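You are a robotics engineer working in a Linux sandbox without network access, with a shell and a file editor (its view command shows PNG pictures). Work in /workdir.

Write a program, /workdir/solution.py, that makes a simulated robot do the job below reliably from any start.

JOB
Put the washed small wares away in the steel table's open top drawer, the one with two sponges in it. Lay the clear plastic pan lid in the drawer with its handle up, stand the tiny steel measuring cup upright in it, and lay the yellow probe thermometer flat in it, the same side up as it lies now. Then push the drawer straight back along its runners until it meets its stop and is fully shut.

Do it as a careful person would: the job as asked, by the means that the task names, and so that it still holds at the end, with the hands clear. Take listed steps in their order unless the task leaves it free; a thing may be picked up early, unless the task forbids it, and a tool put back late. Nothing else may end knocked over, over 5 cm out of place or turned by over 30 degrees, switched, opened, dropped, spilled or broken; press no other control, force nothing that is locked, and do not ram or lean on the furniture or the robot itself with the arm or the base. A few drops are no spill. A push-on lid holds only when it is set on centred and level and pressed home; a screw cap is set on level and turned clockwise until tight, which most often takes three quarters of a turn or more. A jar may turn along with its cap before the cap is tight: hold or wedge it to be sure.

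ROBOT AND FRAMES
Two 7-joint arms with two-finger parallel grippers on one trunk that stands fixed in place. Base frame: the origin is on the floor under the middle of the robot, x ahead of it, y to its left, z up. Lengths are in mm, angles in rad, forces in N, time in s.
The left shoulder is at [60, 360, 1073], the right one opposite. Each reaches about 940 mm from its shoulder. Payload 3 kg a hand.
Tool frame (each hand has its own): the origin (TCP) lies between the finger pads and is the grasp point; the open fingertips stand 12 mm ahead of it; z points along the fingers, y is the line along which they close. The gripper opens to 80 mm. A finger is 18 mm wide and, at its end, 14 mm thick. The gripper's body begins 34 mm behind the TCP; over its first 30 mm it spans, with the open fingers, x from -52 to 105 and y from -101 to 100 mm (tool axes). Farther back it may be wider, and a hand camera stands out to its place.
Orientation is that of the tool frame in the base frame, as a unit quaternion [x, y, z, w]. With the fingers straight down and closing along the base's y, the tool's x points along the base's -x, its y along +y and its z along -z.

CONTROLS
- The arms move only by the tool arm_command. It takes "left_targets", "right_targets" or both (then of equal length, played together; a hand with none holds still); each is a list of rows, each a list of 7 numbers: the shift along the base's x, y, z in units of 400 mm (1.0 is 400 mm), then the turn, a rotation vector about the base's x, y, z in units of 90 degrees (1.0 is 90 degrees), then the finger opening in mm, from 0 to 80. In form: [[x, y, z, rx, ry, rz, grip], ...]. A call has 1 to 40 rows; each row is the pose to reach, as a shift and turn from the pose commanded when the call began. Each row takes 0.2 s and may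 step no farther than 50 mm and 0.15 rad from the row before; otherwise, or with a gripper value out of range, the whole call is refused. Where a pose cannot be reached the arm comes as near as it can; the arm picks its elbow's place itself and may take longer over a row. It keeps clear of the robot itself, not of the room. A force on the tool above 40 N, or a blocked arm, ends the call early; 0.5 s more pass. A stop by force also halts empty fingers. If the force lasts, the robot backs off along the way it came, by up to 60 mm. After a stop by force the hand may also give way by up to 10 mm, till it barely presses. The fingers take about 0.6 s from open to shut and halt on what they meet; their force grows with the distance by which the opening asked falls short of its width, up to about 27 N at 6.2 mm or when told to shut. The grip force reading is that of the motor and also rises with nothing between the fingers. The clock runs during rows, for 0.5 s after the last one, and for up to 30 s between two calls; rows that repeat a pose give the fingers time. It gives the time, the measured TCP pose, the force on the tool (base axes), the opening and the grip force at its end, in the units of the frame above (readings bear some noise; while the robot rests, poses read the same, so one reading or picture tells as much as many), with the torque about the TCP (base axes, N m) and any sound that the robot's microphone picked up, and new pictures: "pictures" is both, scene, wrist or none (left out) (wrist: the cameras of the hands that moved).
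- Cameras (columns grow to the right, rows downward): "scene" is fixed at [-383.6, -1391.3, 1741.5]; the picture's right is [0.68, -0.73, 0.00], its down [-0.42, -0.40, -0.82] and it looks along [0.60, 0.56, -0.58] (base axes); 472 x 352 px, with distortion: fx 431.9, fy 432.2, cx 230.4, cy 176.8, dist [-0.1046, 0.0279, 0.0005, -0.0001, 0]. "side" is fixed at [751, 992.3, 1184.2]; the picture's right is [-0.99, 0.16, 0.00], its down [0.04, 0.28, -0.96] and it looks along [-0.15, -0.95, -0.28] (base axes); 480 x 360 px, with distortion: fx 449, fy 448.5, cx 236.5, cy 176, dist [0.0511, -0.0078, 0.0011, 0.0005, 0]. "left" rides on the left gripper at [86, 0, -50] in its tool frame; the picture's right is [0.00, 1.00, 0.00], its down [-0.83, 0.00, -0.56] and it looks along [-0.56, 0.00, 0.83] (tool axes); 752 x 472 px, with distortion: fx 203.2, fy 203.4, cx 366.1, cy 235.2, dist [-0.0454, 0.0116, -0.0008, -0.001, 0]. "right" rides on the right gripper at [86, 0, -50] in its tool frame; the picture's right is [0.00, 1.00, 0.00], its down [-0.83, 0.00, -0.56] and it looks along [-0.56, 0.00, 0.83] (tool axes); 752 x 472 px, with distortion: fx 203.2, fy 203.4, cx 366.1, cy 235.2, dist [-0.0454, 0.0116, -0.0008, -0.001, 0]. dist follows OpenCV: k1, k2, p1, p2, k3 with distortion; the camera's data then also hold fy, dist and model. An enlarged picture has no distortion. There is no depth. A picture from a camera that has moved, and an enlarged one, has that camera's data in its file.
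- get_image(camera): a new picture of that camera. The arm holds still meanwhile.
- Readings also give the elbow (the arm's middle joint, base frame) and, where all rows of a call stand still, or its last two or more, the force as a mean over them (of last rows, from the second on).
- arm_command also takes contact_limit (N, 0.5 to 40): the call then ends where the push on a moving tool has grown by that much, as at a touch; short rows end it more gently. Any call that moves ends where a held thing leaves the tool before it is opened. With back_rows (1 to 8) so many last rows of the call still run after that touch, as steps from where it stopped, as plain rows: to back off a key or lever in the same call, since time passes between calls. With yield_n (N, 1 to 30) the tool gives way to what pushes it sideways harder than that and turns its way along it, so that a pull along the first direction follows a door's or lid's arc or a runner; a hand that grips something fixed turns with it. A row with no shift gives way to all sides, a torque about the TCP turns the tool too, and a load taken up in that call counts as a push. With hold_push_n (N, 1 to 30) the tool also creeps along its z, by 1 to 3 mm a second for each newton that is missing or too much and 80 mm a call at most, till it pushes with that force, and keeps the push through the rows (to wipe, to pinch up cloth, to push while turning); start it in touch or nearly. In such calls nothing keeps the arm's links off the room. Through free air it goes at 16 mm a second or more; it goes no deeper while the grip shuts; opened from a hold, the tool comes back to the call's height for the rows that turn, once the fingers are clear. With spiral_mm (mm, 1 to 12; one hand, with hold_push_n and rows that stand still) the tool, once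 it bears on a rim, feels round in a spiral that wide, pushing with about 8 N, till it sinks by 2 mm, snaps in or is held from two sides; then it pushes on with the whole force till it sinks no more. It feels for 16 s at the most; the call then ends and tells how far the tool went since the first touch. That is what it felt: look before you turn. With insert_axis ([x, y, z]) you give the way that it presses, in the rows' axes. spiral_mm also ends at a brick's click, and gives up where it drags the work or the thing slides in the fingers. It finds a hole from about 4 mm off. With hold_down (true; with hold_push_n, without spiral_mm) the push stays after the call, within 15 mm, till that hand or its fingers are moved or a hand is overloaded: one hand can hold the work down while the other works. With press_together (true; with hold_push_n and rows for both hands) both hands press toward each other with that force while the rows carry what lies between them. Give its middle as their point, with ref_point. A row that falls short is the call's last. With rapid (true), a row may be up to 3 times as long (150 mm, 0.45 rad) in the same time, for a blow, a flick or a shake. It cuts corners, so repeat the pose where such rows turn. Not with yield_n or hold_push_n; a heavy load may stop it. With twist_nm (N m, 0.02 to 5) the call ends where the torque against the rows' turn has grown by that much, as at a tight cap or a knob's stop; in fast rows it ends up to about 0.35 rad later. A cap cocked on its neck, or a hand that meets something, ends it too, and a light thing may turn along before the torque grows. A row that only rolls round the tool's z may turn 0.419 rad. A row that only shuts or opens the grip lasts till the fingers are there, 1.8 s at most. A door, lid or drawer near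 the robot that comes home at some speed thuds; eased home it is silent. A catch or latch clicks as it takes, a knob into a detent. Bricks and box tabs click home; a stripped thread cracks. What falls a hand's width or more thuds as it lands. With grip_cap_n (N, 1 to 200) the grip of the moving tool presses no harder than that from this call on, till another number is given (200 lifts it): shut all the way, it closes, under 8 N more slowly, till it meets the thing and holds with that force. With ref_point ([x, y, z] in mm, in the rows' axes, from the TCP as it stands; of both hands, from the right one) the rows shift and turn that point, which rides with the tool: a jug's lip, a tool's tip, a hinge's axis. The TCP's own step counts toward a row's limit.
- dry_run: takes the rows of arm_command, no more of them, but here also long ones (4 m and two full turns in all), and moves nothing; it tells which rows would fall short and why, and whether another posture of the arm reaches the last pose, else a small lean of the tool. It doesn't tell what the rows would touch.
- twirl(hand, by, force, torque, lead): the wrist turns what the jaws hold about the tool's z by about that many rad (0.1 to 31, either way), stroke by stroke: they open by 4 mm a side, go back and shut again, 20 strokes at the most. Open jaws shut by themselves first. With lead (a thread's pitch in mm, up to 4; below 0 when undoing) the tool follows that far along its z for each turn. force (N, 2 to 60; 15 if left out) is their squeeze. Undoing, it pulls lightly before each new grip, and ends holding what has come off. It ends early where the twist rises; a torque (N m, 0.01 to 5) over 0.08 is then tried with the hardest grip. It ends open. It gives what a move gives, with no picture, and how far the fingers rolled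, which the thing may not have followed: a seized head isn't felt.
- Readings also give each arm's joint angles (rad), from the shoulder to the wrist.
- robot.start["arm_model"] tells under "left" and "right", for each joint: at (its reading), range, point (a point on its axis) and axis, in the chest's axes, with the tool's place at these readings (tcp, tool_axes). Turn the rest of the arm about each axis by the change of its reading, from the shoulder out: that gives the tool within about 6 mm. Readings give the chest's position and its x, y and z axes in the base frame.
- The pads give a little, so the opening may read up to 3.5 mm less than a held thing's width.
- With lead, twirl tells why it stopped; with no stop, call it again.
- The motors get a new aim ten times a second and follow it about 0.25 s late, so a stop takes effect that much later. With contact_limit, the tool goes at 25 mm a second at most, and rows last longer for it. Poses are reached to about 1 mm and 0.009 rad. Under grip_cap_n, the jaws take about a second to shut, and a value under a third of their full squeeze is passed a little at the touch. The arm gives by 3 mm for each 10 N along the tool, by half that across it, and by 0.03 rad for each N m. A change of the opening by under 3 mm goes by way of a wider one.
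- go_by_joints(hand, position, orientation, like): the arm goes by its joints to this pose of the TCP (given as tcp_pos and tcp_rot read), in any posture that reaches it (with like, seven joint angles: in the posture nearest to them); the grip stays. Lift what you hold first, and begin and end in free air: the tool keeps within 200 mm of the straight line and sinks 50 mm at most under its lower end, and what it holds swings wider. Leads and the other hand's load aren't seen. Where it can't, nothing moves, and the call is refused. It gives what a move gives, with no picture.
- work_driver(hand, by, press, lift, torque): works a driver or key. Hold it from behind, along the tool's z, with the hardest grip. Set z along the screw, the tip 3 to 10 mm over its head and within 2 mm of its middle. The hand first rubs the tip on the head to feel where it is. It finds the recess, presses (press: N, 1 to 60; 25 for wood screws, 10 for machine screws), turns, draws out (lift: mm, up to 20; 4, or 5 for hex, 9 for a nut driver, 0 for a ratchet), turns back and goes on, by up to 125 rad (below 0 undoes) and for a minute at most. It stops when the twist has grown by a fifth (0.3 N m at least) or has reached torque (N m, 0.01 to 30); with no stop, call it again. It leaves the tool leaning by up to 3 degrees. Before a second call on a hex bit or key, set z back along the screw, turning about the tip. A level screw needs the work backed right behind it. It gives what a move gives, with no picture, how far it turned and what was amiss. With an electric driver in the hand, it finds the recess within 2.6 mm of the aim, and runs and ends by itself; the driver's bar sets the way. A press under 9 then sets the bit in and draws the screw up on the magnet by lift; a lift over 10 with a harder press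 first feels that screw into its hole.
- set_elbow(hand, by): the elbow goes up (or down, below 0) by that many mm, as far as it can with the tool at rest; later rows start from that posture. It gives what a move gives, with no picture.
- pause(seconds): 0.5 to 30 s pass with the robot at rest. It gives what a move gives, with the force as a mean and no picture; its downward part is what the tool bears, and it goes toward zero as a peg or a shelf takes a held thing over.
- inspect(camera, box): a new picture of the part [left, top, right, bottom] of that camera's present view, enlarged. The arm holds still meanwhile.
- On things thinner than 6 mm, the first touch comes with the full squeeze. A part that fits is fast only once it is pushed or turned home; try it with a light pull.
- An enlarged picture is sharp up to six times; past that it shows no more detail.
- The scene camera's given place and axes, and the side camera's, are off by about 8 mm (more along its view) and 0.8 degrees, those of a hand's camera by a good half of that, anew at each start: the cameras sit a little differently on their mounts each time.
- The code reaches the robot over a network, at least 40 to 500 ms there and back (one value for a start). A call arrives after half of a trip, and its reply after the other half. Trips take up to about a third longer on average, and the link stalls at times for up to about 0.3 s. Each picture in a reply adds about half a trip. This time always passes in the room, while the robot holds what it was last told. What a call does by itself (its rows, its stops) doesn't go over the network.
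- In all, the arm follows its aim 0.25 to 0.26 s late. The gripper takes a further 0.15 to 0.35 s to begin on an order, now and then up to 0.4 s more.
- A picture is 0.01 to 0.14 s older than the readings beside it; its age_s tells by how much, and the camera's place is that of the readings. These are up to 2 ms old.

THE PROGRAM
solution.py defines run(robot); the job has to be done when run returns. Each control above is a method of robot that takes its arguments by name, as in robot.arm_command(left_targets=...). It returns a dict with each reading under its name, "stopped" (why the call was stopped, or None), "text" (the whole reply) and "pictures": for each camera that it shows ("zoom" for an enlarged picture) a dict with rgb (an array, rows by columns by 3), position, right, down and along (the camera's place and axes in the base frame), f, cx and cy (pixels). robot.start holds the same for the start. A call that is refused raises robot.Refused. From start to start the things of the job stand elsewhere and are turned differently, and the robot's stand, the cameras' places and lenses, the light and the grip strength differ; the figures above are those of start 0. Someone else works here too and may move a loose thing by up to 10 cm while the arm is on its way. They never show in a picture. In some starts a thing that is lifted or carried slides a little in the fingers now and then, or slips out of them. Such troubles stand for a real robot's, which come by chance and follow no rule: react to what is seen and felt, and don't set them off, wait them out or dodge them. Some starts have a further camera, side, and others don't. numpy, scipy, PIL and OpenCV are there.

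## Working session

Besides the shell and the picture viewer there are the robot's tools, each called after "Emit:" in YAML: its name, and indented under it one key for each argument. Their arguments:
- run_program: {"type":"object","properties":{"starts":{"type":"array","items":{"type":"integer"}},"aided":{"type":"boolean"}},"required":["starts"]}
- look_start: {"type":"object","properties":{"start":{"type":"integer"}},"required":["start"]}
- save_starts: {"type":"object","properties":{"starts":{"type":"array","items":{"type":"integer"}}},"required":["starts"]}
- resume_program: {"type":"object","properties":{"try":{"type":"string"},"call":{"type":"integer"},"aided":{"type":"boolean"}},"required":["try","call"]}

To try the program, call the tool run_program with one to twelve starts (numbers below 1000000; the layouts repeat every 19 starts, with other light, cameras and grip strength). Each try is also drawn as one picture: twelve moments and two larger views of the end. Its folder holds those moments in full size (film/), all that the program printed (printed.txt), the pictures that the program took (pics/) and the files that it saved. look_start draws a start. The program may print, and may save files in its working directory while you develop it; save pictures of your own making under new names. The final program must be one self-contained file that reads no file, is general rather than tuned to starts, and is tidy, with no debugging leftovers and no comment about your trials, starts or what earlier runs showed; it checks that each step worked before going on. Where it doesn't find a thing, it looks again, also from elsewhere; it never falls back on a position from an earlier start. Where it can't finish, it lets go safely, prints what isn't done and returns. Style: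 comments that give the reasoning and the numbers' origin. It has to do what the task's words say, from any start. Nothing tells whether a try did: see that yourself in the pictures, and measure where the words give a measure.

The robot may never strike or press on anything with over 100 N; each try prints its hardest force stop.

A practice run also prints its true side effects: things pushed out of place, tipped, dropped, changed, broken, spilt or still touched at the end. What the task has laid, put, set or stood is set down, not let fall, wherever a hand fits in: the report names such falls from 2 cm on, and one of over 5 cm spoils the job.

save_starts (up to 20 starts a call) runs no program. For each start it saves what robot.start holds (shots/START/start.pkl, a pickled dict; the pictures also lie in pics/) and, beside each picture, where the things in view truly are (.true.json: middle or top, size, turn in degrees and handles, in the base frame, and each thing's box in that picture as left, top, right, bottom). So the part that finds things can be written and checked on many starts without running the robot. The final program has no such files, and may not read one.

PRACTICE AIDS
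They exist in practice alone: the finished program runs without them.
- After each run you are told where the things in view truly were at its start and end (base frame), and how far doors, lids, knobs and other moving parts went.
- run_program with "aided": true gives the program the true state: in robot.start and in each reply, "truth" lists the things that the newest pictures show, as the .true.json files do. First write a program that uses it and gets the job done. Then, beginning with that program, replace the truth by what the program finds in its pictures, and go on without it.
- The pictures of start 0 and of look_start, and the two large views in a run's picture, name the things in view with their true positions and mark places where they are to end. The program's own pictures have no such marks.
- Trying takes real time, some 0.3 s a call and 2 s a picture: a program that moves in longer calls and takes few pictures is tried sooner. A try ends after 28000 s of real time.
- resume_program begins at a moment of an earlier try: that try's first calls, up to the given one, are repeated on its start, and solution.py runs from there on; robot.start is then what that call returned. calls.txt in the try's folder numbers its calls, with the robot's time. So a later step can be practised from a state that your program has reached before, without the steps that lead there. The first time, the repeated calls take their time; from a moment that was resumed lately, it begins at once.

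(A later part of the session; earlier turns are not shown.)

```bash
cd /workdir && wc -l src/*.py && cat src/p1_geom.py src/p2_view.py
```

```text
  106 src/p1_geom.py
   95 src/p2_view.py
  110 src/p3_room.py
   95 src/p4_find.py
  171 src/p5_arm.py
  108 src/p6_room.py
  404 src/p7_job.py
 1089 total
"""Put the pan lid, the measuring cup and the thermometer into the open drawer, then shut it.

The drawer is known by its two sponges. Its edges give the room frame in which everything is
planned: the origin lies on the floor under the table's front edge, on the drawer's middle
line; u runs along the runners into the table, v to the left, z up. Lengths are in mm.

The right hand, on whose side the things lie, carries them. It grips from above, since only
an upright hand fits into the drawer; what lies too far off for that is first brought nearer
with the hand leaning outward. Sizes of the furniture and of the things were measured once,
in pictures and by touch. Where they all are is found anew in the hand cameras' pictures.
"""
from collections import namedtuple

import cv2
import numpy as np
from scipy.ndimage import maximum_filter1d, uniform_filter1d
from scipy.optimize import least_squares
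from scipy.spatial.transform import Rotation

# ---------------------------------------------------------------- the furniture

TABLE_Z, BOARD_Z, DRAWER_Z = 880.0, 840.0, 625.0  # table top, drainboard, the drawer's floor
WALL_TOP, PANEL_TOP = 793.0, 823.0                # the drawer's walls and its front panel
SPONGE_TOP = DRAWER_Z + 32
WALL_V = 249.5     # the top of a side wall, from the drawer's middle line
EDGE_U = 3.0       # the bright streak on the table's rounded front edge
PANEL_U = 17.0     # the middle of the front panel's top when the drawer is shut

# area is (u from, u to, v from, v to); the camera is aimed at the lookouts one after another.
Surface = namedtuple('Surface', 'z area lookouts')
TABLE = Surface(TABLE_Z, (0, 560, -290, 260), ((240, -100), (70, -170), (300, 80)))
BOARD = Surface(BOARD_Z, (135, 700, -965, -440), ((400, -690), (250, -590), (400, -830)))
DRAWER = Surface(DRAWER_Z, (-400, 130, -247, 247), ((-125, -122), (-150, 20), (-190, -160)))

TRAVEL_Z = 965.0   # at this TCP height even the held lid passes 20 mm over the cup's rim


class Setback(Exception):
    """A step did not go as planned; the text says what was seen or felt."""


# ---------------------------------------------------------------- geometry

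UP = np.array([0.0, 0.0, 1.0])


def unit(vector):
    return vector / np.linalg.norm(vector, axis=-1, keepdims=True)


def distance(a, b):
    return np.linalg.norm(np.subtract(a, b), axis=-1)


def heading(angle):
    return np.stack([np.cos(angle), np.sin(angle)], -1)


def bearing(vector):
    return np.arctan2(vector[..., 1], vector[..., 0])


def wrap(angle):
    return (angle + np.pi) % (2 * np.pi) - np.pi


def turned(angle):
    return Rotation.from_rotvec(angle * UP).as_matrix()


def at(place, z):
    """The point (or points) over a place at height z."""
    return np.insert(np.asarray(place, float)[..., :2], 2, z, axis=-1)


def around(place, reach):
    return (place[0] - reach, place[0] + reach, place[1] - reach, place[1] + reach)


def widened(area, by):
    return np.add(area, [-by, by, -by, by])


class Frame:
    """A frame on the floor, given by its place and its turn in the robot's base frame."""

    def __init__(self, x=0.0, y=0.0, yaw=0.0):
        self.origin, self.yaw, self.axes = np.array([x, y, 0.0]), yaw, turned(yaw)

    def from_base(self, point):
        return (np.asarray(point, float) - self.origin) @ self.axes

    def to_base(self, point):
        return np.asarray(point, float) @ self.axes.T + self.origin


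class Grid:
    """Evenly spaced places over an area; the first index runs along u, the second along v."""

    def __init__(self, area, step):
        self.step = step
        ticks = [np.arange(low, high + step / 2, step) for low, high in (area[:2], area[2:])]
        self.places = np.stack(np.meshgrid(*ticks, indexing='ij'), -1)

    def place(self, index):
        return self.places[0, 0] + self.step * np.asarray(index, float)


# ---------------------------------------------------------------- pictures

# A hand camera's place and its right, down and along axes in the tool frame, as specified.
CAMERA_PLACE = np.array([86.0, 0.0, -50.0])
CAMERA_AXES = np.array([[0, 1, 0], [-0.83, 0, -0.56], [-0.56, 0, 0.83]]).T
MOUNT_SPREAD = np.repeat([4.5, 0.008], 3)  # how far (mm, rad) it is said to sit off that

Patch = namedtuple('Patch', 'centroid middle yaw length width whole')


class View:
    """A hand camera's picture, which can be redrawn as a level plane seen from above."""

    def __init__(self, picture, opening, mount_error=(0.0,) * 6):
        self.picture = picture
        self.remount(mount_error)
        # The room is mostly bare steel, so its near-grey pixels give the colour cast.
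        rgb = np.asarray(picture['rgb'], np.float32)
        high = rgb.max(2)
        steel = rgb[(rgb.min(2) > 0.65 * high) & (high > 70) & (high < 235)]
        self.rgb = rgb / np.median(steel / steel.mean(1, keepdims=True), 0) if len(steel) else rgb
        # The hand fills the lowest rows. The fingers are blanked with 5 mm to spare.
        self.usable = np.ones(high.shape, np.float32)
        self.usable[385:] = 0
        for side in (-1, 1):
            finger = np.array([(x, side * (opening / 2 + y), z) for x in (-14, 14)
                               for y, z in ((-5, 17), (18, 17), (-5, -34), (40, -34))])
            outline = self.pixels((finger - CAMERA_PLACE) @ CAMERA_AXES).astype(np.int32)
            cv2.fillConvexPoly(self.usable, cv2.convexHull(outline), 0)

    def remount(self, error):
        """Correct the camera's given pose by a shift and a turn in its own axes."""
        given = np.array([self.picture[name] for name in ('right', 'down', 'along')], float).T
        self.place = np.array(self.picture['position'], float) + given @ error[:3]
        self.axes = given @ Rotation.from_rotvec(error[3:]).as_matrix()

    def ray(self, frame, points):
        return (frame.to_base(points) - self.place) @ self.axes

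    def hit(self, frame, ray, z):
        ray = self.axes @ ray
        return frame.from_base(self.place + ray * (z - self.place[2]) / ray[2])[:2]

    def pixels(self, rays):
        p = self.picture
        k1, k2, p1, p2, k3 = p.get('dist', np.zeros(5))
        depth = np.maximum(rays[..., 2], 1e-3)
        x, y = rays[..., 0] / depth, rays[..., 1] / depth
        r2 = x * x + y * y
        radial = 1 + r2 * (k1 + r2 * (k2 + r2 * k3))
        column = p['cx'] + p['f'] * (x * radial + 2 * p1 * x * y + p2 * (r2 + 2 * x * x))
        row = p['cy'] + p.get('fy', p['f']) * (y * radial + 2 * p2 * x * y + p1 * (r2 + 2 * y * y))
        # The lens formula holds only up to the picture's corners.
        outside = r2 > 1.3 * (p['cx'] ** 2 + p['cy'] ** 2) / p['f'] ** 2
        return np.where(outside[..., None], -99, np.stack([column, row], -1)).astype(np.float32)

    def top(self, frame, grid, z):
        """The colours over the grid at height z, and which of its cells the camera sees."""
        source = self.pixels(self.ray(frame, at(grid.places, z)))
        rgb = cv2.remap(self.rgb, source, None, cv2.INTER_LINEAR, borderMode=cv2.BORDER_REPLICATE)
        return rgb, cv2.remap(self.usable, source, None, cv2.INTER_LINEAR) > 0.99


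def grown(mask, cells):
    return cv2.dilate(mask.astype(np.uint8), np.ones((2 * cells + 1,) * 2, np.uint8)) > 0


def patches(tint, strong, seen, grid):
    """Coloured patches; each ends where its tint has fallen to half, however sharp the picture."""
    found = []
    count, labels = cv2.connectedComponents(grown(strong & seen, int(4 / grid.step)).astype(np.uint8))
    for near in (labels == label for label in range(1, count)):
        core = near & strong
        if core.sum() * grid.step ** 2 > 400:
            cells = np.argwhere(near & (tint > 0.5 * np.median(tint[core]))).astype(np.float32)
            middle, sides, angle = cv2.minAreaRect(cells)
            width, length = (np.sort(sides) + 1) * grid.step
            yaw = np.radians(angle + 90 * (sides[1] > sides[0]))
            found.append(Patch(grid.place(cells.mean(0)), grid.place(middle), yaw, length, width, seen[near].all()))
    return found


def edge_field(rgb, seen, grain):
    """For each cell, the direction of the edge there, as a vector at twice its normal's angle.

    Doubling the angle makes light and dark lines look alike, and any edge well above the
    grain (grey levels a cell) counts as 1: steel and clear plastic change with every view.
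    """
    smooth = cv2.GaussianBlur(rgb, (0, 0), 0.8)
    du, dv = (cv2.Sobel(smooth, cv2.CV_32F, 1 - k, k, scale=1 / 8) for k in (1, 0))
    tensor = np.dstack([part.mean(2) for part in (du * du - dv * dv, 2 * du * dv, du * du + dv * dv)])
    tensor = cv2.GaussianBlur(tensor * seen[..., None], (0, 0), 1.2)
    return tensor[..., :2] / (tensor[..., 2:] + grain ** 2)
```

```bash
cd /workdir && cat src/p5_arm.py src/p6_room.py
```

```text
# ---------------------------------------------------------------- the arms

# From the robot's arm model: the links' lengths, the wrist's place behind and beside the TCP,
# and the angles by which the cranked links stand off their joints' axes.
UPPER_ARM, FOREARM, TOOL_LENGTH, WRIST_OFFSET = 326.6, 392.8, 207.0, 88.0
UPPER_CRANK, FOREARM_CRANK = 0.255, 0.212
MAX_ROLL = 2.55    # the last joint turns 2.86 rad each way from its middle
UPRIGHT = np.zeros(2)


def tool_axes(yaw, lean=UPRIGHT):
    """The tool's axes: fingers down, camera toward yaw, then the fingers swung toward lean (rad)."""
    c, s = heading(yaw)
    return Rotation.from_rotvec([lean[1], -lean[0], 0]).as_matrix() @ [[c, s, 0], [s, -c, 0], [0, 0, -1]]


def yaw_and_lean(axes):
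    z = axes[:, 2]
    lean = heading(bearing(z)) * np.arccos(np.clip(-z[2], -1, 1))
    return bearing(Rotation.from_rotvec([-lean[1], lean[0], 0]).apply(axes[:, 0])), lean


def corner_angles(span):
    """The angles at the shoulder and at the wrist in the triangle that the arm forms."""
    cosines = [(a * a + span ** 2 - b * b) / (2 * a * span) for a, b in ((UPPER_ARM, FOREARM), (FOREARM, UPPER_ARM))]
    return np.arccos(np.clip(cosines, -1, 1))


class Arm:
    """One arm, moved and read in the room frame."""

    def __init__(self, robot, side):
        self.robot, self.side = robot, side
        self.sign = 1 if side == 'right' else -1  # the left arm mirrors the right
        self.frame = Frame()
        self.reading = robot.start
        self.opening = 80.0
        self.held = None

    def read(self, name):
        return np.array(self.reading[f'{self.side}_{name}'], float)

    @property
    def shoulder(self):
        return self.frame.from_base([60, -360 * self.sign, 1073])

    @property
    def tcp(self):
        return self.frame.from_base(self.read('tcp_pos'))

    @property
    def axes(self):
        return self.frame.axes.T @ Rotation.from_quat(self.read('tcp_rot')).as_matrix()

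    def outward(self, point):
        return bearing(np.asarray(point)[..., :2] - self.shoulder[:2])

    def roll(self, point, yaw):
        """How far the last joint stands from its middle with the camera toward yaw."""
        return wrap(yaw - self.outward(point) - np.pi - self.sign * np.pi / 4)

    def wrist(self, point, axes):
        """The wrist's place, and the direction in which the tool stands out beside it."""
        z, reach = axes[:, 2], point - self.shoulder
        beside = unit(reach - (reach @ z)[..., None] * z)
        return point - TOOL_LENGTH * z - WRIST_OFFSET * beside, beside

    def slack(self, point, axes):
        """By how much the arm is short of full stretch in this pose."""
        return UPPER_ARM + FOREARM - distance(self.wrist(point, axes)[0], self.shoulder)

    def within_reach(self, point, axes):
        inward = at(-heading(self.outward(point)), 0)
        while self.slack(point, axes) < 2 and distance(point[:2], self.shoulder[:2]) > 300:
            point = point + inward
        return point

    def path(self, start, point, yaw, lean, step, turn_step):
        """Poses from start on, evenly spaced and in reach; the hand turns the way its joint allows."""
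        point0, (yaw0, lean0) = start[0], yaw_and_lean(start[1])
        point, lean = np.asarray(point, float), lean0 if lean is None else np.asarray(lean)
        turn = 0.0 if yaw is None else (wrap(self.outward(point) - self.outward(point0))
                                        + self.roll(point, yaw) - self.roll(point0, yaw0))
        count = int(max(distance(point, point0) / step, np.hypot(turn, distance(lean, lean0)) / turn_step)) + 1
        poses = []
        for part in np.arange(1, count + 1) / count:
            axes = tool_axes(yaw0 + part * turn, lean0 + part * (lean - lean0))
            poses.append((self.within_reach(point0 + part * (point - point0), axes), axes))
        return poses

    def rows(self, start, poses):
        turns = [Rotation.from_matrix(axes @ start[1].T).as_rotvec() for _, axes in poses]
        return {f'{self.side}_targets': [
            [*(self.frame.axes @ (point - start[0]) / 400), *(self.frame.axes @ turn / (np.pi / 2)), self.opening]
            for (point, _), turn in zip(poses, turns)]}

    def check_hold(self):
        thing = self.held
        if thing and abs(self.read('width') - thing.held) > 5:  # the pads give by up to 3.5 mm
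            self.held = None
            raise Setback(f'the {thing.name} is not between the fingers')

    def move(self, point, yaw=None, lean=None, step=40.0, feel=None):
        """Go to a pose by `step` mm a row. With `feel` (N), stop at a touch and return True."""
        start = (self.tcp, self.axes)
        poses = [start] + self.path(start, point, yaw, lean, step, 0.13)
        rows_per_call = 22 if yaw is not None else 40  # a call must turn by less than half a turn
        for first in range(0, len(poses) - 1, rows_per_call):
            rows = self.rows(poses[first], poses[first + 1:first + 1 + rows_per_call])
            self.reading = self.robot.arm_command(**rows, **({'contact_limit': feel} if feel else {}))
            self.check_hold()
            if self.reading['stopped']:
                if feel:
                    return True
                raise Setback(f'the {self.side} arm was stopped: {self.reading["stopped"]}')
        if distance(self.tcp, poses[-1][0]) > 12:
            raise Setback(f'the {self.side} arm fell short of its aim')
        return False

    def shift(self, by, **options):
        return self.move(self.tcp + by, **options)

    def would_reach(self, stages):
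        poses = [(self.tcp, self.axes)]
        for stage in stages:
            poses += self.path(poses[-1], *stage, 150.0, 0.4)
        return 'short' not in self.robot.dry_run(**self.rows(poses[0], poses[1:]))['text']

    def fingers(self, opening):
        self.opening, self.held = float(opening), None
        here = (self.tcp, self.axes)
        self.reading = self.robot.arm_command(**self.rows(here, [here] * 3))

    def grip(self, thing):
        self.fingers(0)
        self.held = thing
        self.check_hold()

    def rise(self):
        if self.tcp[2] < TRAVEL_Z - 10:
            self.move(at(self.tcp, TRAVEL_Z))

    def straighten_elbow(self):
        """With the tool upright: bring the elbow back over the line from shoulder to hand.

        The arm picks its own elbow and lets it drift aside, where the forearm would meet the
        drawer's walls and the reach worked out here would not hold.
        """
        outward = self.outward(self.tcp)
        aside = (self.frame.from_base(self.read('elbow')) - self.shoulder)[:2] @ heading(outward + np.pi / 2)
        if abs(aside) < 35:
            return
        reach = self.wrist(self.tcp, self.axes)[0] - self.shoulder
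        at_shoulder, at_wrist = corner_angles(np.linalg.norm(reach))
        from_vertical = np.arccos(unit(reach)[2])
        upper, fore = from_vertical - at_shoulder - UPPER_CRANK, from_vertical + at_wrist + FOREARM_CRANK
        last = -self.sign * self.roll(self.tcp, yaw_and_lean(self.axes)[0]) - np.pi / 4
        joints = [self.sign * wrap(outward + self.frame.yaw), upper, 0, fore - upper, 0, np.pi - fore, last]
        try:
            self.reading = self.robot.go_by_joints(hand=self.side, position=self.read('tcp_pos').tolist(),
                                                   orientation=self.read('tcp_rot').tolist(), like=list(map(float, joints)))
        except self.robot.Refused:
            return  # the present posture reaches the pose, and the moves that follow stop at a touch
        self.check_hold()

    def park(self):
        """Before its own shoulder and above everything nearby, out of the other arm's way."""
        self.move(self.frame.from_base([400, -430 * self.sign, 1180]), np.pi - self.frame.yaw, UPRIGHT)
        self.straighten_elbow()


# ---------------------------------------------------------------- room to move

# The hand as balls (x, y, z, radius in the tool frame): body, box, camera, handles, flange.
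HAND_BALLS = np.array(
    [(x, y, z, 10) for x in (-22, 22) for y in (-92, -46, 0, 46, 92) for z in (-44, -90)]
    + [(-45, y, z, 8) for y in (-10, 10) for z in (-46, -72)] + [(88, 0, -65, 22)]
    + [(x, y, -125, 22) for x in (-20, 20) for y in (-68, 68)]
    + [(0, 0, z, 46) for z in range(-130, -260, -20)], float)
FINGER_BALLS = ((7, 3, 9), (12, -12, 10), (18, -26, 11))  # outside the pad, z, radius
# The wrist's fork and the forearm: to the arm's left, back along the forearm, radius.
WRIST_BALLS = np.array([(-10, 0, 50), (20, 0, 52), (50, 0, 52), (75, 0, 52), (95, 0, 37), (90, 40, 40),
                        (90, 80, 35), (85, 120, 35), (80, 160, 35), (0, 220, 58), (0, 300, 58)], float)

Block = namedtuple('Block', 'place yaw half_sides rounding bottom top')


def box(u0, u1, v0, v1, bottom, top):
    return Block(((u0 + u1) / 2, (v0 + v1) / 2), 0.0, ((u1 - u0) / 2, (v1 - v0) / 2), 0, bottom, top)


def blocks_of(thing, place, yaw, surface):
    top = surface.z + thing.height
    if thing is LID:
        return [Block(place, yaw, (88, 81), 20, surface.z, top), Block(place, yaw, (28, 5), 0, surface.z, top + 10)]
    return [Block(place + x * heading(yaw), 0.0, (r, r), r, surface.z, top) for x, r in thing.plan]


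OVERHANG = [box(0, 900, -292, 1500, 840, TABLE_Z), box(22, 900, -292, 300, 800, 840)]
SURROUNDINGS = [box(100, 700, -440, -400, 840, 890), box(100, 135, -1500, -400, 840, 890),  # the drainboard's rim
                box(489, 800, -500, -305, 1095, 1335),                                     # a hanging bin
                box(540, 800, -292, 150, TABLE_Z, 1040)]                                   # two pails


def drawer_walls(drawn_out):
    front = 22 - drawn_out
    return [box(front, 225, 247, 256, 600, WALL_TOP), box(front, 225, -256, -247, 600, WALL_TOP),
            box(front, front + 7, -256, 256, 600, WALL_TOP), box(front - 18, front, -280, 280, 600, PANEL_TOP)]


def arm_balls(arm, points, axes, opening):
    """The balls (middles for each TCP in points, radii) that cover the right hand and forearm."""
    fingers = [(0, side * (opening / 2 + y), z, r) for side in (-1, 1) for y, z, r in FINGER_BALLS]
    hand = np.vstack([HAND_BALLS, fingers])
    wrist, beside = arm.wrist(points, axes)
    back = unit(arm.shoulder - wrist)
    rise = corner_angles(distance(arm.shoulder, wrist))[1][:, None] + FOREARM_CRANK
    forearm = back * np.cos(rise) + unit(UP - back[:, 2:] * back) * np.sin(rise)
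    links = wrist[:, None] + WRIST_BALLS[:, :2] @ np.stack([np.cross(beside, axes[:, 2]), forearm], 1)
    return np.hstack([points[:, None] + hand[:, :3] @ axes.T, links]), np.hstack([hand[:, 3], WRIST_BALLS[:, 2]])


def thing_balls(thing, places, yaw, surface):
    along, radii = np.transpose(thing.plan)
    return at(places[:, None] + np.outer(along, heading(yaw)), surface.z + 5), radii


def clearance(middles, radii, blocks):
    """For each set of balls, the smallest gap to any of the blocks."""
    least = np.full(middles.shape[:-2], np.inf)
    for block in blocks:
        local = abs((middles[..., :2] - block.place) @ turned(block.yaw)[:2, :2])
        aside = np.linalg.norm(np.maximum(local - block.half_sides + block.rounding, 0), axis=-1) - block.rounding
        above = np.maximum(block.bottom - middles[..., 2], middles[..., 2] - block.top)
        least = np.minimum(least, (np.hypot(np.maximum(aside, 0), np.maximum(above, 0)) - radii).min(-1))
    return least


def way_down(middles, radii, blocks):
    """The smallest gap at the end of a way straight down, or to the table's edge on that way."""
    passing = [clearance(middles + lift * UP, radii, OVERHANG) for lift in (60, 120, 170, 215)]
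    return np.min([clearance(middles, radii, blocks), *passing], 0)


Spot = namedtuple('Spot', 'room tcp yaw middles radii')


def drawer_spots(arm, thing, turn, blocks):
    """Where the hand can set the thing down in the drawer, roomiest first.

    turn is the thing's yaw less the hand's. A mm of the arm's slack is worth 2.5 mm of gap,
    since an arm near full stretch only has to get there, not to keep off anything.
    """
    points = at(Grid((-230, -50, -200, 200), 7).places.reshape(-1, 2), DRAWER_Z + thing.grip_height)
    spots = []
    for yaw in np.radians(np.arange(0, 360, 90 if thing is CUP else 30)):
        axes = tool_axes(yaw)
        tcps = points[(arm.slack(points, axes) > 4) & (abs(arm.roll(points, yaw)) < MAX_ROLL)]
        parts = arm_balls(arm, tcps, axes, thing.release), thing_balls(thing, tcps[:, :2], yaw + turn, DRAWER)
        middles, radii = (np.hstack(both) for both in zip(*parts))
        room = np.minimum(way_down(middles, radii, blocks), 2.5 * arm.slack(tcps, axes))
        spots += [Spot(room[k], tcps[k], yaw, middles[k], radii) for k in np.flatnonzero(room > 2)]
    if not spots:
        raise Setback(f'there is no room for the {thing.name} where the hand can go')
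    return sorted(spots, key=lambda spot: -spot.room)


def cup_spot(arm, blocks):
    """The spot for the cup that also leaves the most room for the thermometer."""
    later = drawer_spots(arm, THERMOMETER, 0.0, blocks)[:800:5]
    rooms, middles = np.array([spot.room for spot in later]), np.array([spot.middles for spot in later])

    def room_for_both(spot):
        gaps = clearance(middles, later[0].radii, blocks_of(CUP, spot.tcp[:2], 0.0, DRAWER))
        return min(spot.room, np.minimum(rooms, gaps).max())

    return max(drawer_spots(arm, CUP, 0.0, blocks)[:1500:3], key=room_for_both)
```

```bash
cd /workdir && cat src/p7_job.py; cat dev/spy.py; cat lg.py; cat build.sh
```

```text
# ---------------------------------------------------------------- the job

LOOK_LEAN = 0.85   # the camera points 0.59 rad back at the fingers; so it looks 0.26 rad outward
MAX_LEAN = 0.82    # with more, the hand's body would meet the table before the fingers grip
TRIES = 8          # for each thing; bringing it nearer and every slip take one

Stance = namedtuple('Stance', 'tcp yaw lean')


class Job:
    def __init__(self, robot):
        self.robot = robot
        self.arm, self.left = Arm(robot, 'right'), Arm(robot, 'left')
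        self.mount_error = np.zeros(6)
        self.drawn_out = None
        self.sponges = []
        self.seen = {}          # for each thing that the hand doesn't hold, its last sighting
        self.display_up = None  # the thermometer as it lay at first
        self.turn = 0.0         # the held thing's yaw less the hand's

    # ------------------------------------------------------------ looking

    def look(self):
        picture = self.robot.get_image(camera='right')['pictures']['right']
        return View(picture, self.arm.read('width'), self.mount_error)

    def find_sponge_pair(self):
        start = self.robot.start
        middle = sponge_pair([View(start['pictures'][side], start[f'{side}_width']) for side in ('right', 'left')])
        # Else look around from the height at which the hands start, which is above everything.
        for place in ((450, -150), (350, -500), (350, 150)):
            if middle is None:
                self.arm.move(at(place, 1150), self.arm.outward(place) + np.pi, UPRIGHT)
                middle = sponge_pair([self.look()])
        if middle is None:
            raise Setback('no drawer with two sponges is in sight')
        return middle

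    def find_drawer(self):
        arm = self.arm
        middle = self.find_sponge_pair()
        outward = arm.outward(middle)
        # From 250 mm short of the sponges the hand is over the drawer, whichever way that runs.
        for short, height in ((250, 1040), (190, 1000), (300, 1090)):
            views = []
            for roll, lean in ((-1.4, 0), (0, 0), (1.6, 0), (3.1, 0.5)):
                arm.move(at(middle - short * heading(outward), height), outward + np.pi + roll, lean * heading(outward))
                if not views:
                    arm.straighten_elbow()
                views.append(self.look())
            frame, drawn_out = rough_room(views, middle)
            error = np.zeros(6)
            for _ in range(2):
                frame, drawn_out, error, sound = fit_room(views, frame, drawn_out, error)
            if sound:
                arm.frame = self.left.frame = frame
                self.drawn_out, self.mount_error = drawn_out, error
                for view in views:
                    self.note_sponges(view)
                return
        raise Setback("the drawer's edges could not be made out")

    def note_sponges(self, view):
        found = find_sponges(view, self.arm.frame, (-self.drawn_out, 130, -260, 260), 2.0)
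        if len(found) == 2:
            self.sponges = [Block(p.middle, p.yaw, (51, 32), 0, DRAWER_Z, SPONGE_TOP) for p in found]

    def obstacles(self, but):
        things = [block for thing, seen in self.seen.items() if thing != but.name
                  for block in blocks_of(THINGS[thing], seen.place, seen.yaw, seen.surface)]
        return OVERHANG + SURROUNDINGS + drawer_walls(self.drawn_out) + self.sponges + things

    def look_over(self, surface, target):
        arm = self.arm
        arm.rise()
        if surface is DRAWER:  # from the front, to see in under the table's edge
            arm.move(at(target, TRAVEL_Z), np.pi, UPRIGHT)
        else:                  # aslant, which puts the lamps' glare nearer than the target
            outward = heading(arm.outward(target))
            arm.move(at(target - 170 * outward, 1060), bearing(outward), LOOK_LEAN * outward)
        view = self.look()
        if surface is DRAWER:
            self.note_sponges(view)
        return view

    def sight(self, thing, view, surface, area):
        """The thing as the view shows it in the area, or None.

        A weak match still counts if the best one in the whole area is where the thing last was.
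        """
        new, old = thing.find(view, self.arm.frame, surface, area), self.seen.get(thing.name)
        if new.score > thing.sure:
            self.seen[thing.name] = new
            return new
        if old and old.surface is surface and distance(new.place, old.place) < 10:
            return old
        return None

    def search(self, thing, first):
        self.seen.pop(thing.name, None)
        for surface in dict.fromkeys((first, DRAWER, TABLE, thing.home)):
            for target in surface.lookouts:
                view = self.look_over(surface, target)
                seen = self.sight(thing, view, surface, surface.area)
                if seen:
                    if thing is CUP and surface is TABLE:  # the cup may have to be set down beside it
                        self.sight(THERMOMETER, view, surface, surface.area)
                    return seen
        return None

    def look_again(self, thing):
        """The thing near where it last was: someone may have moved it by 10 cm."""
        old = self.seen[thing.name]
        return self.sight(thing, self.look(), old.surface, around(old.place, 130))

    # ------------------------------------------------------------ taking a thing

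    def upright_stance(self, thing, seen):
        """The grip from above that has the most room and the least roll, or None."""
        arm, blocks, options = self.arm, self.obstacles(thing), []
        for yaw in seen.yaw + np.arange(0, 2 * np.pi, np.pi / 6 if thing is CUP else np.pi):
            # The lid is held a little toward the camera, so it reaches farther into the drawer.
            tcp = at(seen.place + thing.grip_offset * heading(yaw), seen.surface.z + thing.grip_height)
            axes, roll = tool_axes(yaw), abs(arm.roll(tcp, yaw))
            balls = arm_balls(arm, tcp[None], axes, thing.opening)
            room = (way_down(*balls, blocks) if seen.surface is DRAWER else clearance(*balls, blocks))[0]
            if arm.slack(tcp, axes) > 8 and roll < MAX_ROLL and room > 2:
                options.append((min(room, 15) - 3 * roll, Stance(tcp, yaw, UPRIGHT)))
        return max(options, key=lambda option: option[0])[1] if options else None

    def leaning_stance(self, thing, seen):
        """Leaning outward just enough to grip the far cup, or to press on a far flat thing."""
        arm, z = self.arm, seen.surface.z
        yaw = arm.outward(seen.place)
        outward = heading(yaw)
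        for lean in np.linspace(0.2, MAX_LEAN, 32):
            c, s = heading(lean)
            if thing is CUP:
                tcp = at(seen.place - 4 * s * outward, z + 33)
            else:  # a fingertip's lowest corner on the lid's plate or on the thermometer's body
                spot = at(seen.place - 50 * outward, z + 4) if thing is LID else at(seen.place, z + thing.height)
                tcp = spot + at((9 * c - 12 * s) * outward, 12 * c + 9 * s)
            slack = arm.slack(tcp, tool_axes(yaw, lean * outward))
            if slack > 10:
                break
        if slack < -12:
            raise Setback(f'the {thing.name} lies out of reach')
        return Stance(tcp, yaw, lean * outward)

    def approach(self, thing):
        """Bring the open fingers to 40 mm from the thing, looking again on the way."""
        arm = self.arm
        for _ in range(4):
            seen = self.seen[thing.name]
            tcp, yaw, lean = self.upright_stance(thing, seen) or self.leaning_stance(thing, seen)
            if seen.surface is DRAWER and lean.any():
                raise Setback(f'the hand has no room to grip the {thing.name} in the drawer')
            back = -tool_axes(yaw, lean)[:, 2]
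            arm.rise()
            arm.opening = 80.0
            arm.move(np.maximum(tcp + 110 * back, [-np.inf, -np.inf, TRAVEL_Z]), yaw, lean)
            if not lean.any():
                arm.straighten_elbow()
                arm.opening = thing.opening
            for gap in (110, 40):
                if distance(arm.tcp, tcp + gap * back) > 15:
                    arm.move(tcp + gap * back, yaw, lean, step=30)
                new = self.look_again(thing)
                if new is None:
                    raise Setback(f'the {thing.name} is no longer to be seen where it was')
                moved, turn = new.place - seen.place, wrap(2 * (new.yaw - seen.yaw)) / 2
                if np.linalg.norm(moved) > 12 or abs(turn) > 0.2:
                    break
                seen, tcp, yaw = new, tcp + at(moved, 0), yaw + (0 if lean.any() else turn)
            else:
                return Stance(tcp, yaw, lean)
        raise Setback(f'the {thing.name} is in another place at every look')

    def close_on(self, thing, stance):
        arm = self.arm
        if arm.move(*stance, step=5, feel=6) and distance(arm.tcp, stance.tcp) > 6:
            raise Setback(f'the fingers met something on their way to the {thing.name}')
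        arm.grip(thing)
        self.turn = self.seen.pop(thing.name).yaw - stance.yaw

    def nearer_place(self, thing, seen):
        """The nearest place that the upright hand reaches, clear of the edges and other things."""
        radius = {LID.name: 125, CUP.name: 70, THERMOMETER.name: 75}[thing.name]
        places = Grid(widened(seen.surface.area, -radius), 5).places.reshape(-1, 2)
        points = at(places, seen.surface.z + thing.grip_height)
        others = [block for block in self.obstacles(thing) if block.bottom == seen.surface.z < block.top]
        good = (self.arm.slack(points, tool_axes(0)) > 25) & (clearance(points[:, None], 60, others) > 0)
        good &= clearance(at(places, 1200)[:, None], 150, SURROUNDINGS) > 0  # the wrist, by the hanging bin
        if not good.any():
            raise Setback(f'there is no free place nearby for the {thing.name}')
        return places[good][distance(places[good], seen.place).argmin()]

    def bring_nearer(self, thing, stance):
        arm, seen = self.arm, self.seen[thing.name]
        goal = self.nearer_place(thing, seen)
        way, back = at(goal - seen.place, 0), -tool_axes(*stance[1:])[:, 2]
        if thing is CUP:  # 25 mm up, it passes over the thermometer
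            self.close_on(thing, stance)
            arm.move(stance.tcp + 25 * UP + 8 * unit(way), step=8)
            arm.move(stance.tcp + 25 * UP + way, step=20)
            self.set_down(thing, stance.tcp + way)
        else:  # a flat thing slides on the steel more easily than under the rubber fingertips
            arm.fingers(0)
            arm.move(stance.tcp + 14 * UP, step=15)
            if not arm.move(stance.tcp - 10 * UP, step=2, feel=4):
                raise Setback(f'the fingertips did not meet the {thing.name}')
            arm.shift(-1.2 * UP)  # the hand eases off after a touch; this is some 4 N again
            arm.shift(way, step=10)
            arm.shift(25 * UP)
            arm.opening = 80.0
        arm.shift(90 * back)
        self.seen[thing.name] = seen._replace(place=goal)
        if not self.look_again(thing):
            raise Setback(f'the {thing.name} is not where it was brought')

    # ------------------------------------------------------------ laying it in

    def set_down(self, thing, tcp):
        """Lower the held thing till it bears on the surface under it, and let go."""
        arm = self.arm
        # 3 N is over the force's noise, and levels a thing that has tipped in the fingers.
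        if not arm.move(tcp - 10 * UP, step=2, feel=3):
            raise Setback(f'the {thing.name} met nothing to stand on')
        if arm.tcp[2] > tcp[2] + 4:  # early: make sure that it is more than a brush
            arm.move(tcp - 10 * UP, step=2, feel=5)
        if arm.tcp[2] > tcp[2] + 14:
            raise Setback(f'the {thing.name} came down on something')
        arm.fingers(thing.release)

    def lid_spot(self):
        """The TCP for the lid: as far in as the hand gets, in the free lane nearest the right wall."""
        tcps = at(Grid((-66, -66, -122, 122), 4).places[0], DRAWER_Z + LID.grip_height)
        blocks = self.obstacles(LID)
        hand = arm_balls(self.arm, tcps, tool_axes(np.pi), LID.release)
        lid = thing_balls(LID, tcps[:, :2] + (LID.grip_offset, 0), 0.0, DRAWER)
        room = np.minimum(clearance(*hand, blocks), clearance(*lid, blocks))
        room[self.arm.slack(tcps, tool_axes(np.pi)) < 2] = 0
        if room.max() <= 2:
            raise Setback('there is no room for the pan lid where the hand can go')
        return tcps[np.minimum(room, 8).argmax()]

    def lay_in(self, thing):
        arm, blocks = self.arm, self.obstacles(thing)
        if thing is LID:  # it goes down clear of the table's edge, then in under it
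            tcp, yaw = self.lid_spot(), np.pi
            entry = np.array([-125, tcp[1]])
        else:
            spot = cup_spot(arm, blocks) if thing is CUP else drawer_spots(arm, thing, self.turn, blocks)[0]
            tcp, yaw, entry = spot.tcp, spot.yaw, spot.tcp[:2]
        if arm.tcp[2] < TRAVEL_Z - 30:
            arm.shift(25 * UP, step=10)
        arm.rise()
        # Keep over the steel, not the floor, and do the turning there.
        if arm.tcp[1] < TABLE.area[2] - 100:
            arm.move((190, -380, TRAVEL_Z))
        if arm.tcp[0] > 0:
            arm.move((110, -190, TRAVEL_Z), yaw, UPRIGHT)
            arm.straighten_elbow()
        arm.move(at(entry, TRAVEL_Z), yaw, UPRIGHT)
        arm.move(at(entry, 780))
        if arm.move(tcp + 28 * UP, step=25):
            raise Setback('')
        self.set_down(thing, tcp)
        place = arm.tcp[:2] - thing.grip_offset * heading(yaw)
        self.seen[thing.name] = Sighting(place, yaw + self.turn, DRAWER, 0.0)
        arm.shift((thing.height + 20) * UP, step=15)
        if thing is LID:
            self.slide_lid_back(tcp[1])

    def slide_lid_back(self, v):
        """Push the lid in under the table, which frees the floor that the hand can get at."""
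        arm = self.arm
        start = np.array([-161, v, DRAWER_Z + 16])  # the open fingers just before its near edge
        blocks = self.obstacles(LID)

        def room(lean):  # leaning toward the front takes the wrist away from the panel
            axes = tool_axes(np.pi, (lean, 0))
            gap = clearance(*arm_balls(arm, start[None], axes, LID.release), blocks)[0]
            return min(gap, 2 * arm.slack(start, axes), 22) + lean

        lean = max(np.arange(0, -0.4, -0.02), key=room)
        if room(lean) < 4:
            return
        arm.move(start + 40 * UP, np.pi, (lean, 0))
        if not arm.move(start, step=4, feel=5):
            arm.move((-62, v, start[2] - 1), np.pi, UPRIGHT, step=6, feel=8)
            self.seen[LID.name] = self.seen[LID.name]._replace(place=arm.tcp[:2] + (97, 0))
        arm.move((-120, v, DRAWER_Z + 75), np.pi, UPRIGHT)

    def put_away(self, thing):
        """Returns what is amiss with the thing in the end, or None."""
        arm, where, amiss = self.arm, thing.home, None
        for _ in range(TRIES):
            try:
                if not arm.held:
                    seen = self.search(thing, where) if where else self.seen[thing.name]
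                    if seen is None:
                        return f'the {thing.name} was not found'
                    if self.display_up is None:
                        self.display_up = seen.display_up
                    if seen.surface is DRAWER and not self.upright_stance(thing, seen):
                        break  # it lies in the drawer as it should, where the hand can't better it
                    stance = self.approach(thing)
                    if stance.lean.any():
                        self.bring_nearer(thing, stance)
                        where = None
                        continue
                    self.close_on(thing, stance)
                self.lay_in(thing)
                arm.rise()
                if not self.look_again(thing) and not self.search(thing, DRAWER):
                    return f'the {thing.name} was let go in the drawer but is not to be seen lying right'
                if self.seen[thing.name].surface is DRAWER:
                    break
                where = None
            except Setback as setback:
                amiss = str(setback)
                print(f'Setback: {amiss}.')
                where = DRAWER if arm.tcp[0] < 0 else TABLE if arm.tcp[1] > -350 or thing is not LID else BOARD
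                self.back_off()
        else:
            return f'the {thing.name} is not in the drawer ({amiss})'
        if self.seen[thing.name].display_up not in (None, self.display_up):
            return f'the {thing.name} lies the other side up'
        return None

    def back_off(self):
        arm = self.arm
        try:
            if not arm.held:
                arm.fingers(max(arm.opening, 50))
            arm.rise()
            if not arm.held:
                arm.fingers(80)
        except Setback as setback:
            print(f'Setback: {setback}.')

    # ------------------------------------------------------------ shutting the drawer

    def push_stages(self, v):
        """Over the panel, before it, half way and nearly home, for fingertips that push at v.

        The fingers go down nearly upright, and lean more as the drawer goes in, so that the
        hand keeps off the table's edge. They push 25 to 50 mm under the panel's top, over the handle.
        """
        before = -self.drawn_out - 28
        return [Stance(np.array([u, v, z]), np.pi, np.array([lean, 0])) for u, z, lean in (
            (before, TRAVEL_Z, 0.2), (before, 800, 0.2), (-150, 800, 0.45), (-24, 772, 1.05), (3, 772, 1.05))]

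    def shut_drawer(self):
        self.arm.rise()
        self.arm.park()
        # As near the middle as either arm manages; a shoulder nearer than 380 mm cramps the arm.
        for v, arm in [(v, arm) for v in (0, -60, 60, -120, 120) for arm in (self.left, self.arm)]:
            over, before, *pushing, home = stages = self.push_stages(v)
            if distance(before.tcp[:2], arm.shoulder[:2]) > 380 and arm.would_reach(stages):
                break
        else:
            raise Setback('neither arm can follow the drawer all the way')
        arm.opening = 0.0
        arm.move(*over)
        try:
            arm.move(*before)
            if not arm.move(before.tcp + (50, 0, 0), step=3, feel=2.5):
                print('The first touch on the drawer was not felt.')
            # The runners take about 3.5 N; at 12 N something is in the way.
            for stage in pushing:
                if arm.move(*stage, step=5, feel=12):
                    raise Setback('the drawer is caught on something')
            # The stop is hard, so the last of the way goes at 3 mm a second. A second push
            # that ends at the same place shows that it was the stop.
            ends = []
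            while len(ends) < 2 or abs(ends[-1] - ends[-2]) > 1.5:
                if len(ends) == 4 or not arm.move(home.tcp, step=0.6, feel=9):
                    raise Setback("the drawer's stop was not felt")
                ends.append(arm.tcp[0])
            if ends[-1] < -16:  # on the shut panel the TCP stands at about u = -10
                raise Setback('the drawer stops short of shut')
        finally:
            arm.move(arm.tcp + (-45, 0, 10), step=15)
            arm.move(at((min(arm.tcp[0], -170), v), TRAVEL_Z), np.pi, UPRIGHT)
            arm.opening = 80.0
            arm.park()


THINGS = {thing.name: thing for thing in (LID, CUP, THERMOMETER)}


def run(robot):
    job = Job(robot)
    job.left.park()
    job.find_drawer()
    for thing in THINGS.values():
        amiss = job.put_away(thing)
        if amiss:
            print(f'Not done: {amiss}.')
    job.shut_drawer()


# ---- development wrapper (not part of the final program) ----
import json as _json, os as _os, sys as _sys
_run = run
class _Spy:
    def __init__(s, robot):
        s._r = robot; s.start = robot.start; s.Refused = robot.Refused; s.n = 0; s.truth = {}; s.k = 0
        s._keep(robot.start, 'start')
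    def _keep(s, d, label):
        if 'right_width' in d: s.last = d
        for t in d.get('truth') or []: s.truth[t['name']] = t
        for c, p in (d.get('pictures') or {}).items():
            name = f'view_{s.k:03d}_{c}'; s.k += 1
            cv2.imwrite(name + '.png', np.ascontiguousarray(p['rgb'][..., ::-1]))
            m = {k: (v.tolist() if hasattr(v, 'tolist') else v) for k, v in p.items() if k != 'rgb'}
            m.update(label=label, call=s.n, truth=s.truth, fresh=[t['name'] for t in d.get('truth') or []], width=s.last.get(c + '_width'), tcp=s.last.get(c + '_tcp_pos'), rot=s.last.get(c + '_tcp_rot'))
            _json.dump(m, open(name + '.json', 'w'), default=lambda o: o.tolist())
    def __getattr__(s, name):
        f = getattr(s._r, name)
        def call(**k):
            fr = _sys._getframe(1); st = []
            while fr and fr.f_code.co_name != 'run': st.append(fr.f_code.co_name); fr = fr.f_back
            label = '<'.join(x for x in st if x not in ('call', 'send', 'move', 'play', 'put_away', 'shift', '_sight2'))
            d = f(**k); s.n += 1
            s._keep(d, label)
            h = 'left' if ('left_targets' in k or k.get('hand') == 'left' or k.get('camera') == 'left') else 'right'
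            extra = [l[:260].replace('the force on the tool changed by as much as was asked; the commanded pose now lies on the row','TOUCH@').split('@')[0] for l in d.get('text', '').split('\n') if l and not l.startswith(('left_', 'right_', 'chest', 'time_s', 'left joints allow', 'right joints allow', 'picture', 'stops so far'))]
            if name == 'get_image':
                return d
            with open('log.txt', 'a') as o:
                print(s.n, d.get('time_s'), name[:8], h[0], label[:50], d.get(h + '_tcp_pos'), 'F', d.get(h + '_force'), 'w', d.get(h + '_width'), d.get(h + '_gripper_force'), 'q', [round(x, 2) for x in d.get(h + '_joint angles', [])], 'E', d.get(h + '_elbow'), *extra, file=o)
            return d
        return call
_NAMES={'pan lid':'clear pan lid','measuring cup':'tiny measuring cup','thermometer':'probe thermometer'}
def _note(*a):
    with open('log.txt','a') as o: print('   #',*a,file=o)
_sight=Job.sight
def _sight2(self,thing,view,surface,area):
    box=[]
    def find(*a):
        box.append(thing.find(*a));return box[0]
    r=_sight(self,thing._replace(find=find),view,surface,area);n=box[0];t=self.robot.truth.get(_NAMES[thing.name]);x=''
    if t:
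        F=self.arm.frame;p=F.from_base(t['centre']);y=np.radians(t['yaw'])-F.yaw
        if thing.name=='thermometer': p[:2]-=55*heading(y)
        x=f"truth {p.round()} {np.degrees(wrap(y)):.0f} tilt {t['tilt']}"
    _note('sight',thing.name,int(surface.z),n.place.round(),round(np.degrees(wrap(n.yaw))),f'{n.score:.2f}',n.display_up,'OK' if r is n else 'weak' if r else 'NONE',x)
    return r
Job.sight=_sight2
_fit=fit_room
def fit_room(*a):
    r=_fit(*a);_note('fit',r[0].origin.round(1),round(np.degrees(r[0].yaw),2),round(r[1],1),r[2][:3].round(1),np.degrees(r[2][3:]).round(2),r[3]);return r
_print=print
def print(*a,**k):
    _print(*a,**k)
    if 'file' not in k: _note('PRINT',*a)
def run(robot):
    _run(_Spy(robot))
import sys,re,glob
f=glob.glob(f'runs/{sys.argv[1]}*/log.txt')[0];a,b=int(sys.argv[2]),int(sys.argv[3]);full=len(sys.argv)>4
n=0
for l in open(f):
    m=re.match(r'(\d+) ',l)
    if m:n=int(m.group(1))
    if a<=n<=b:
        if not full: l=re.sub(r' q \[.*?\] E \[.*?\]','',l)
        l=re.sub(r'(-?\d{3,})\.\d',r'\1',l)
        print(re.sub(r' +',' ',l.rstrip().replace('arm_comm ','').replace(', ',' '))[:260])
cd /workdir; cat src/p*.py > v/clean.py; if [ "$1" = clean ]; then cp v/clean.py solution.py; else cat v/clean.py dev/spy.py > solution.py; fi; python3 -c "import solution" && wc -l solution.py
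```

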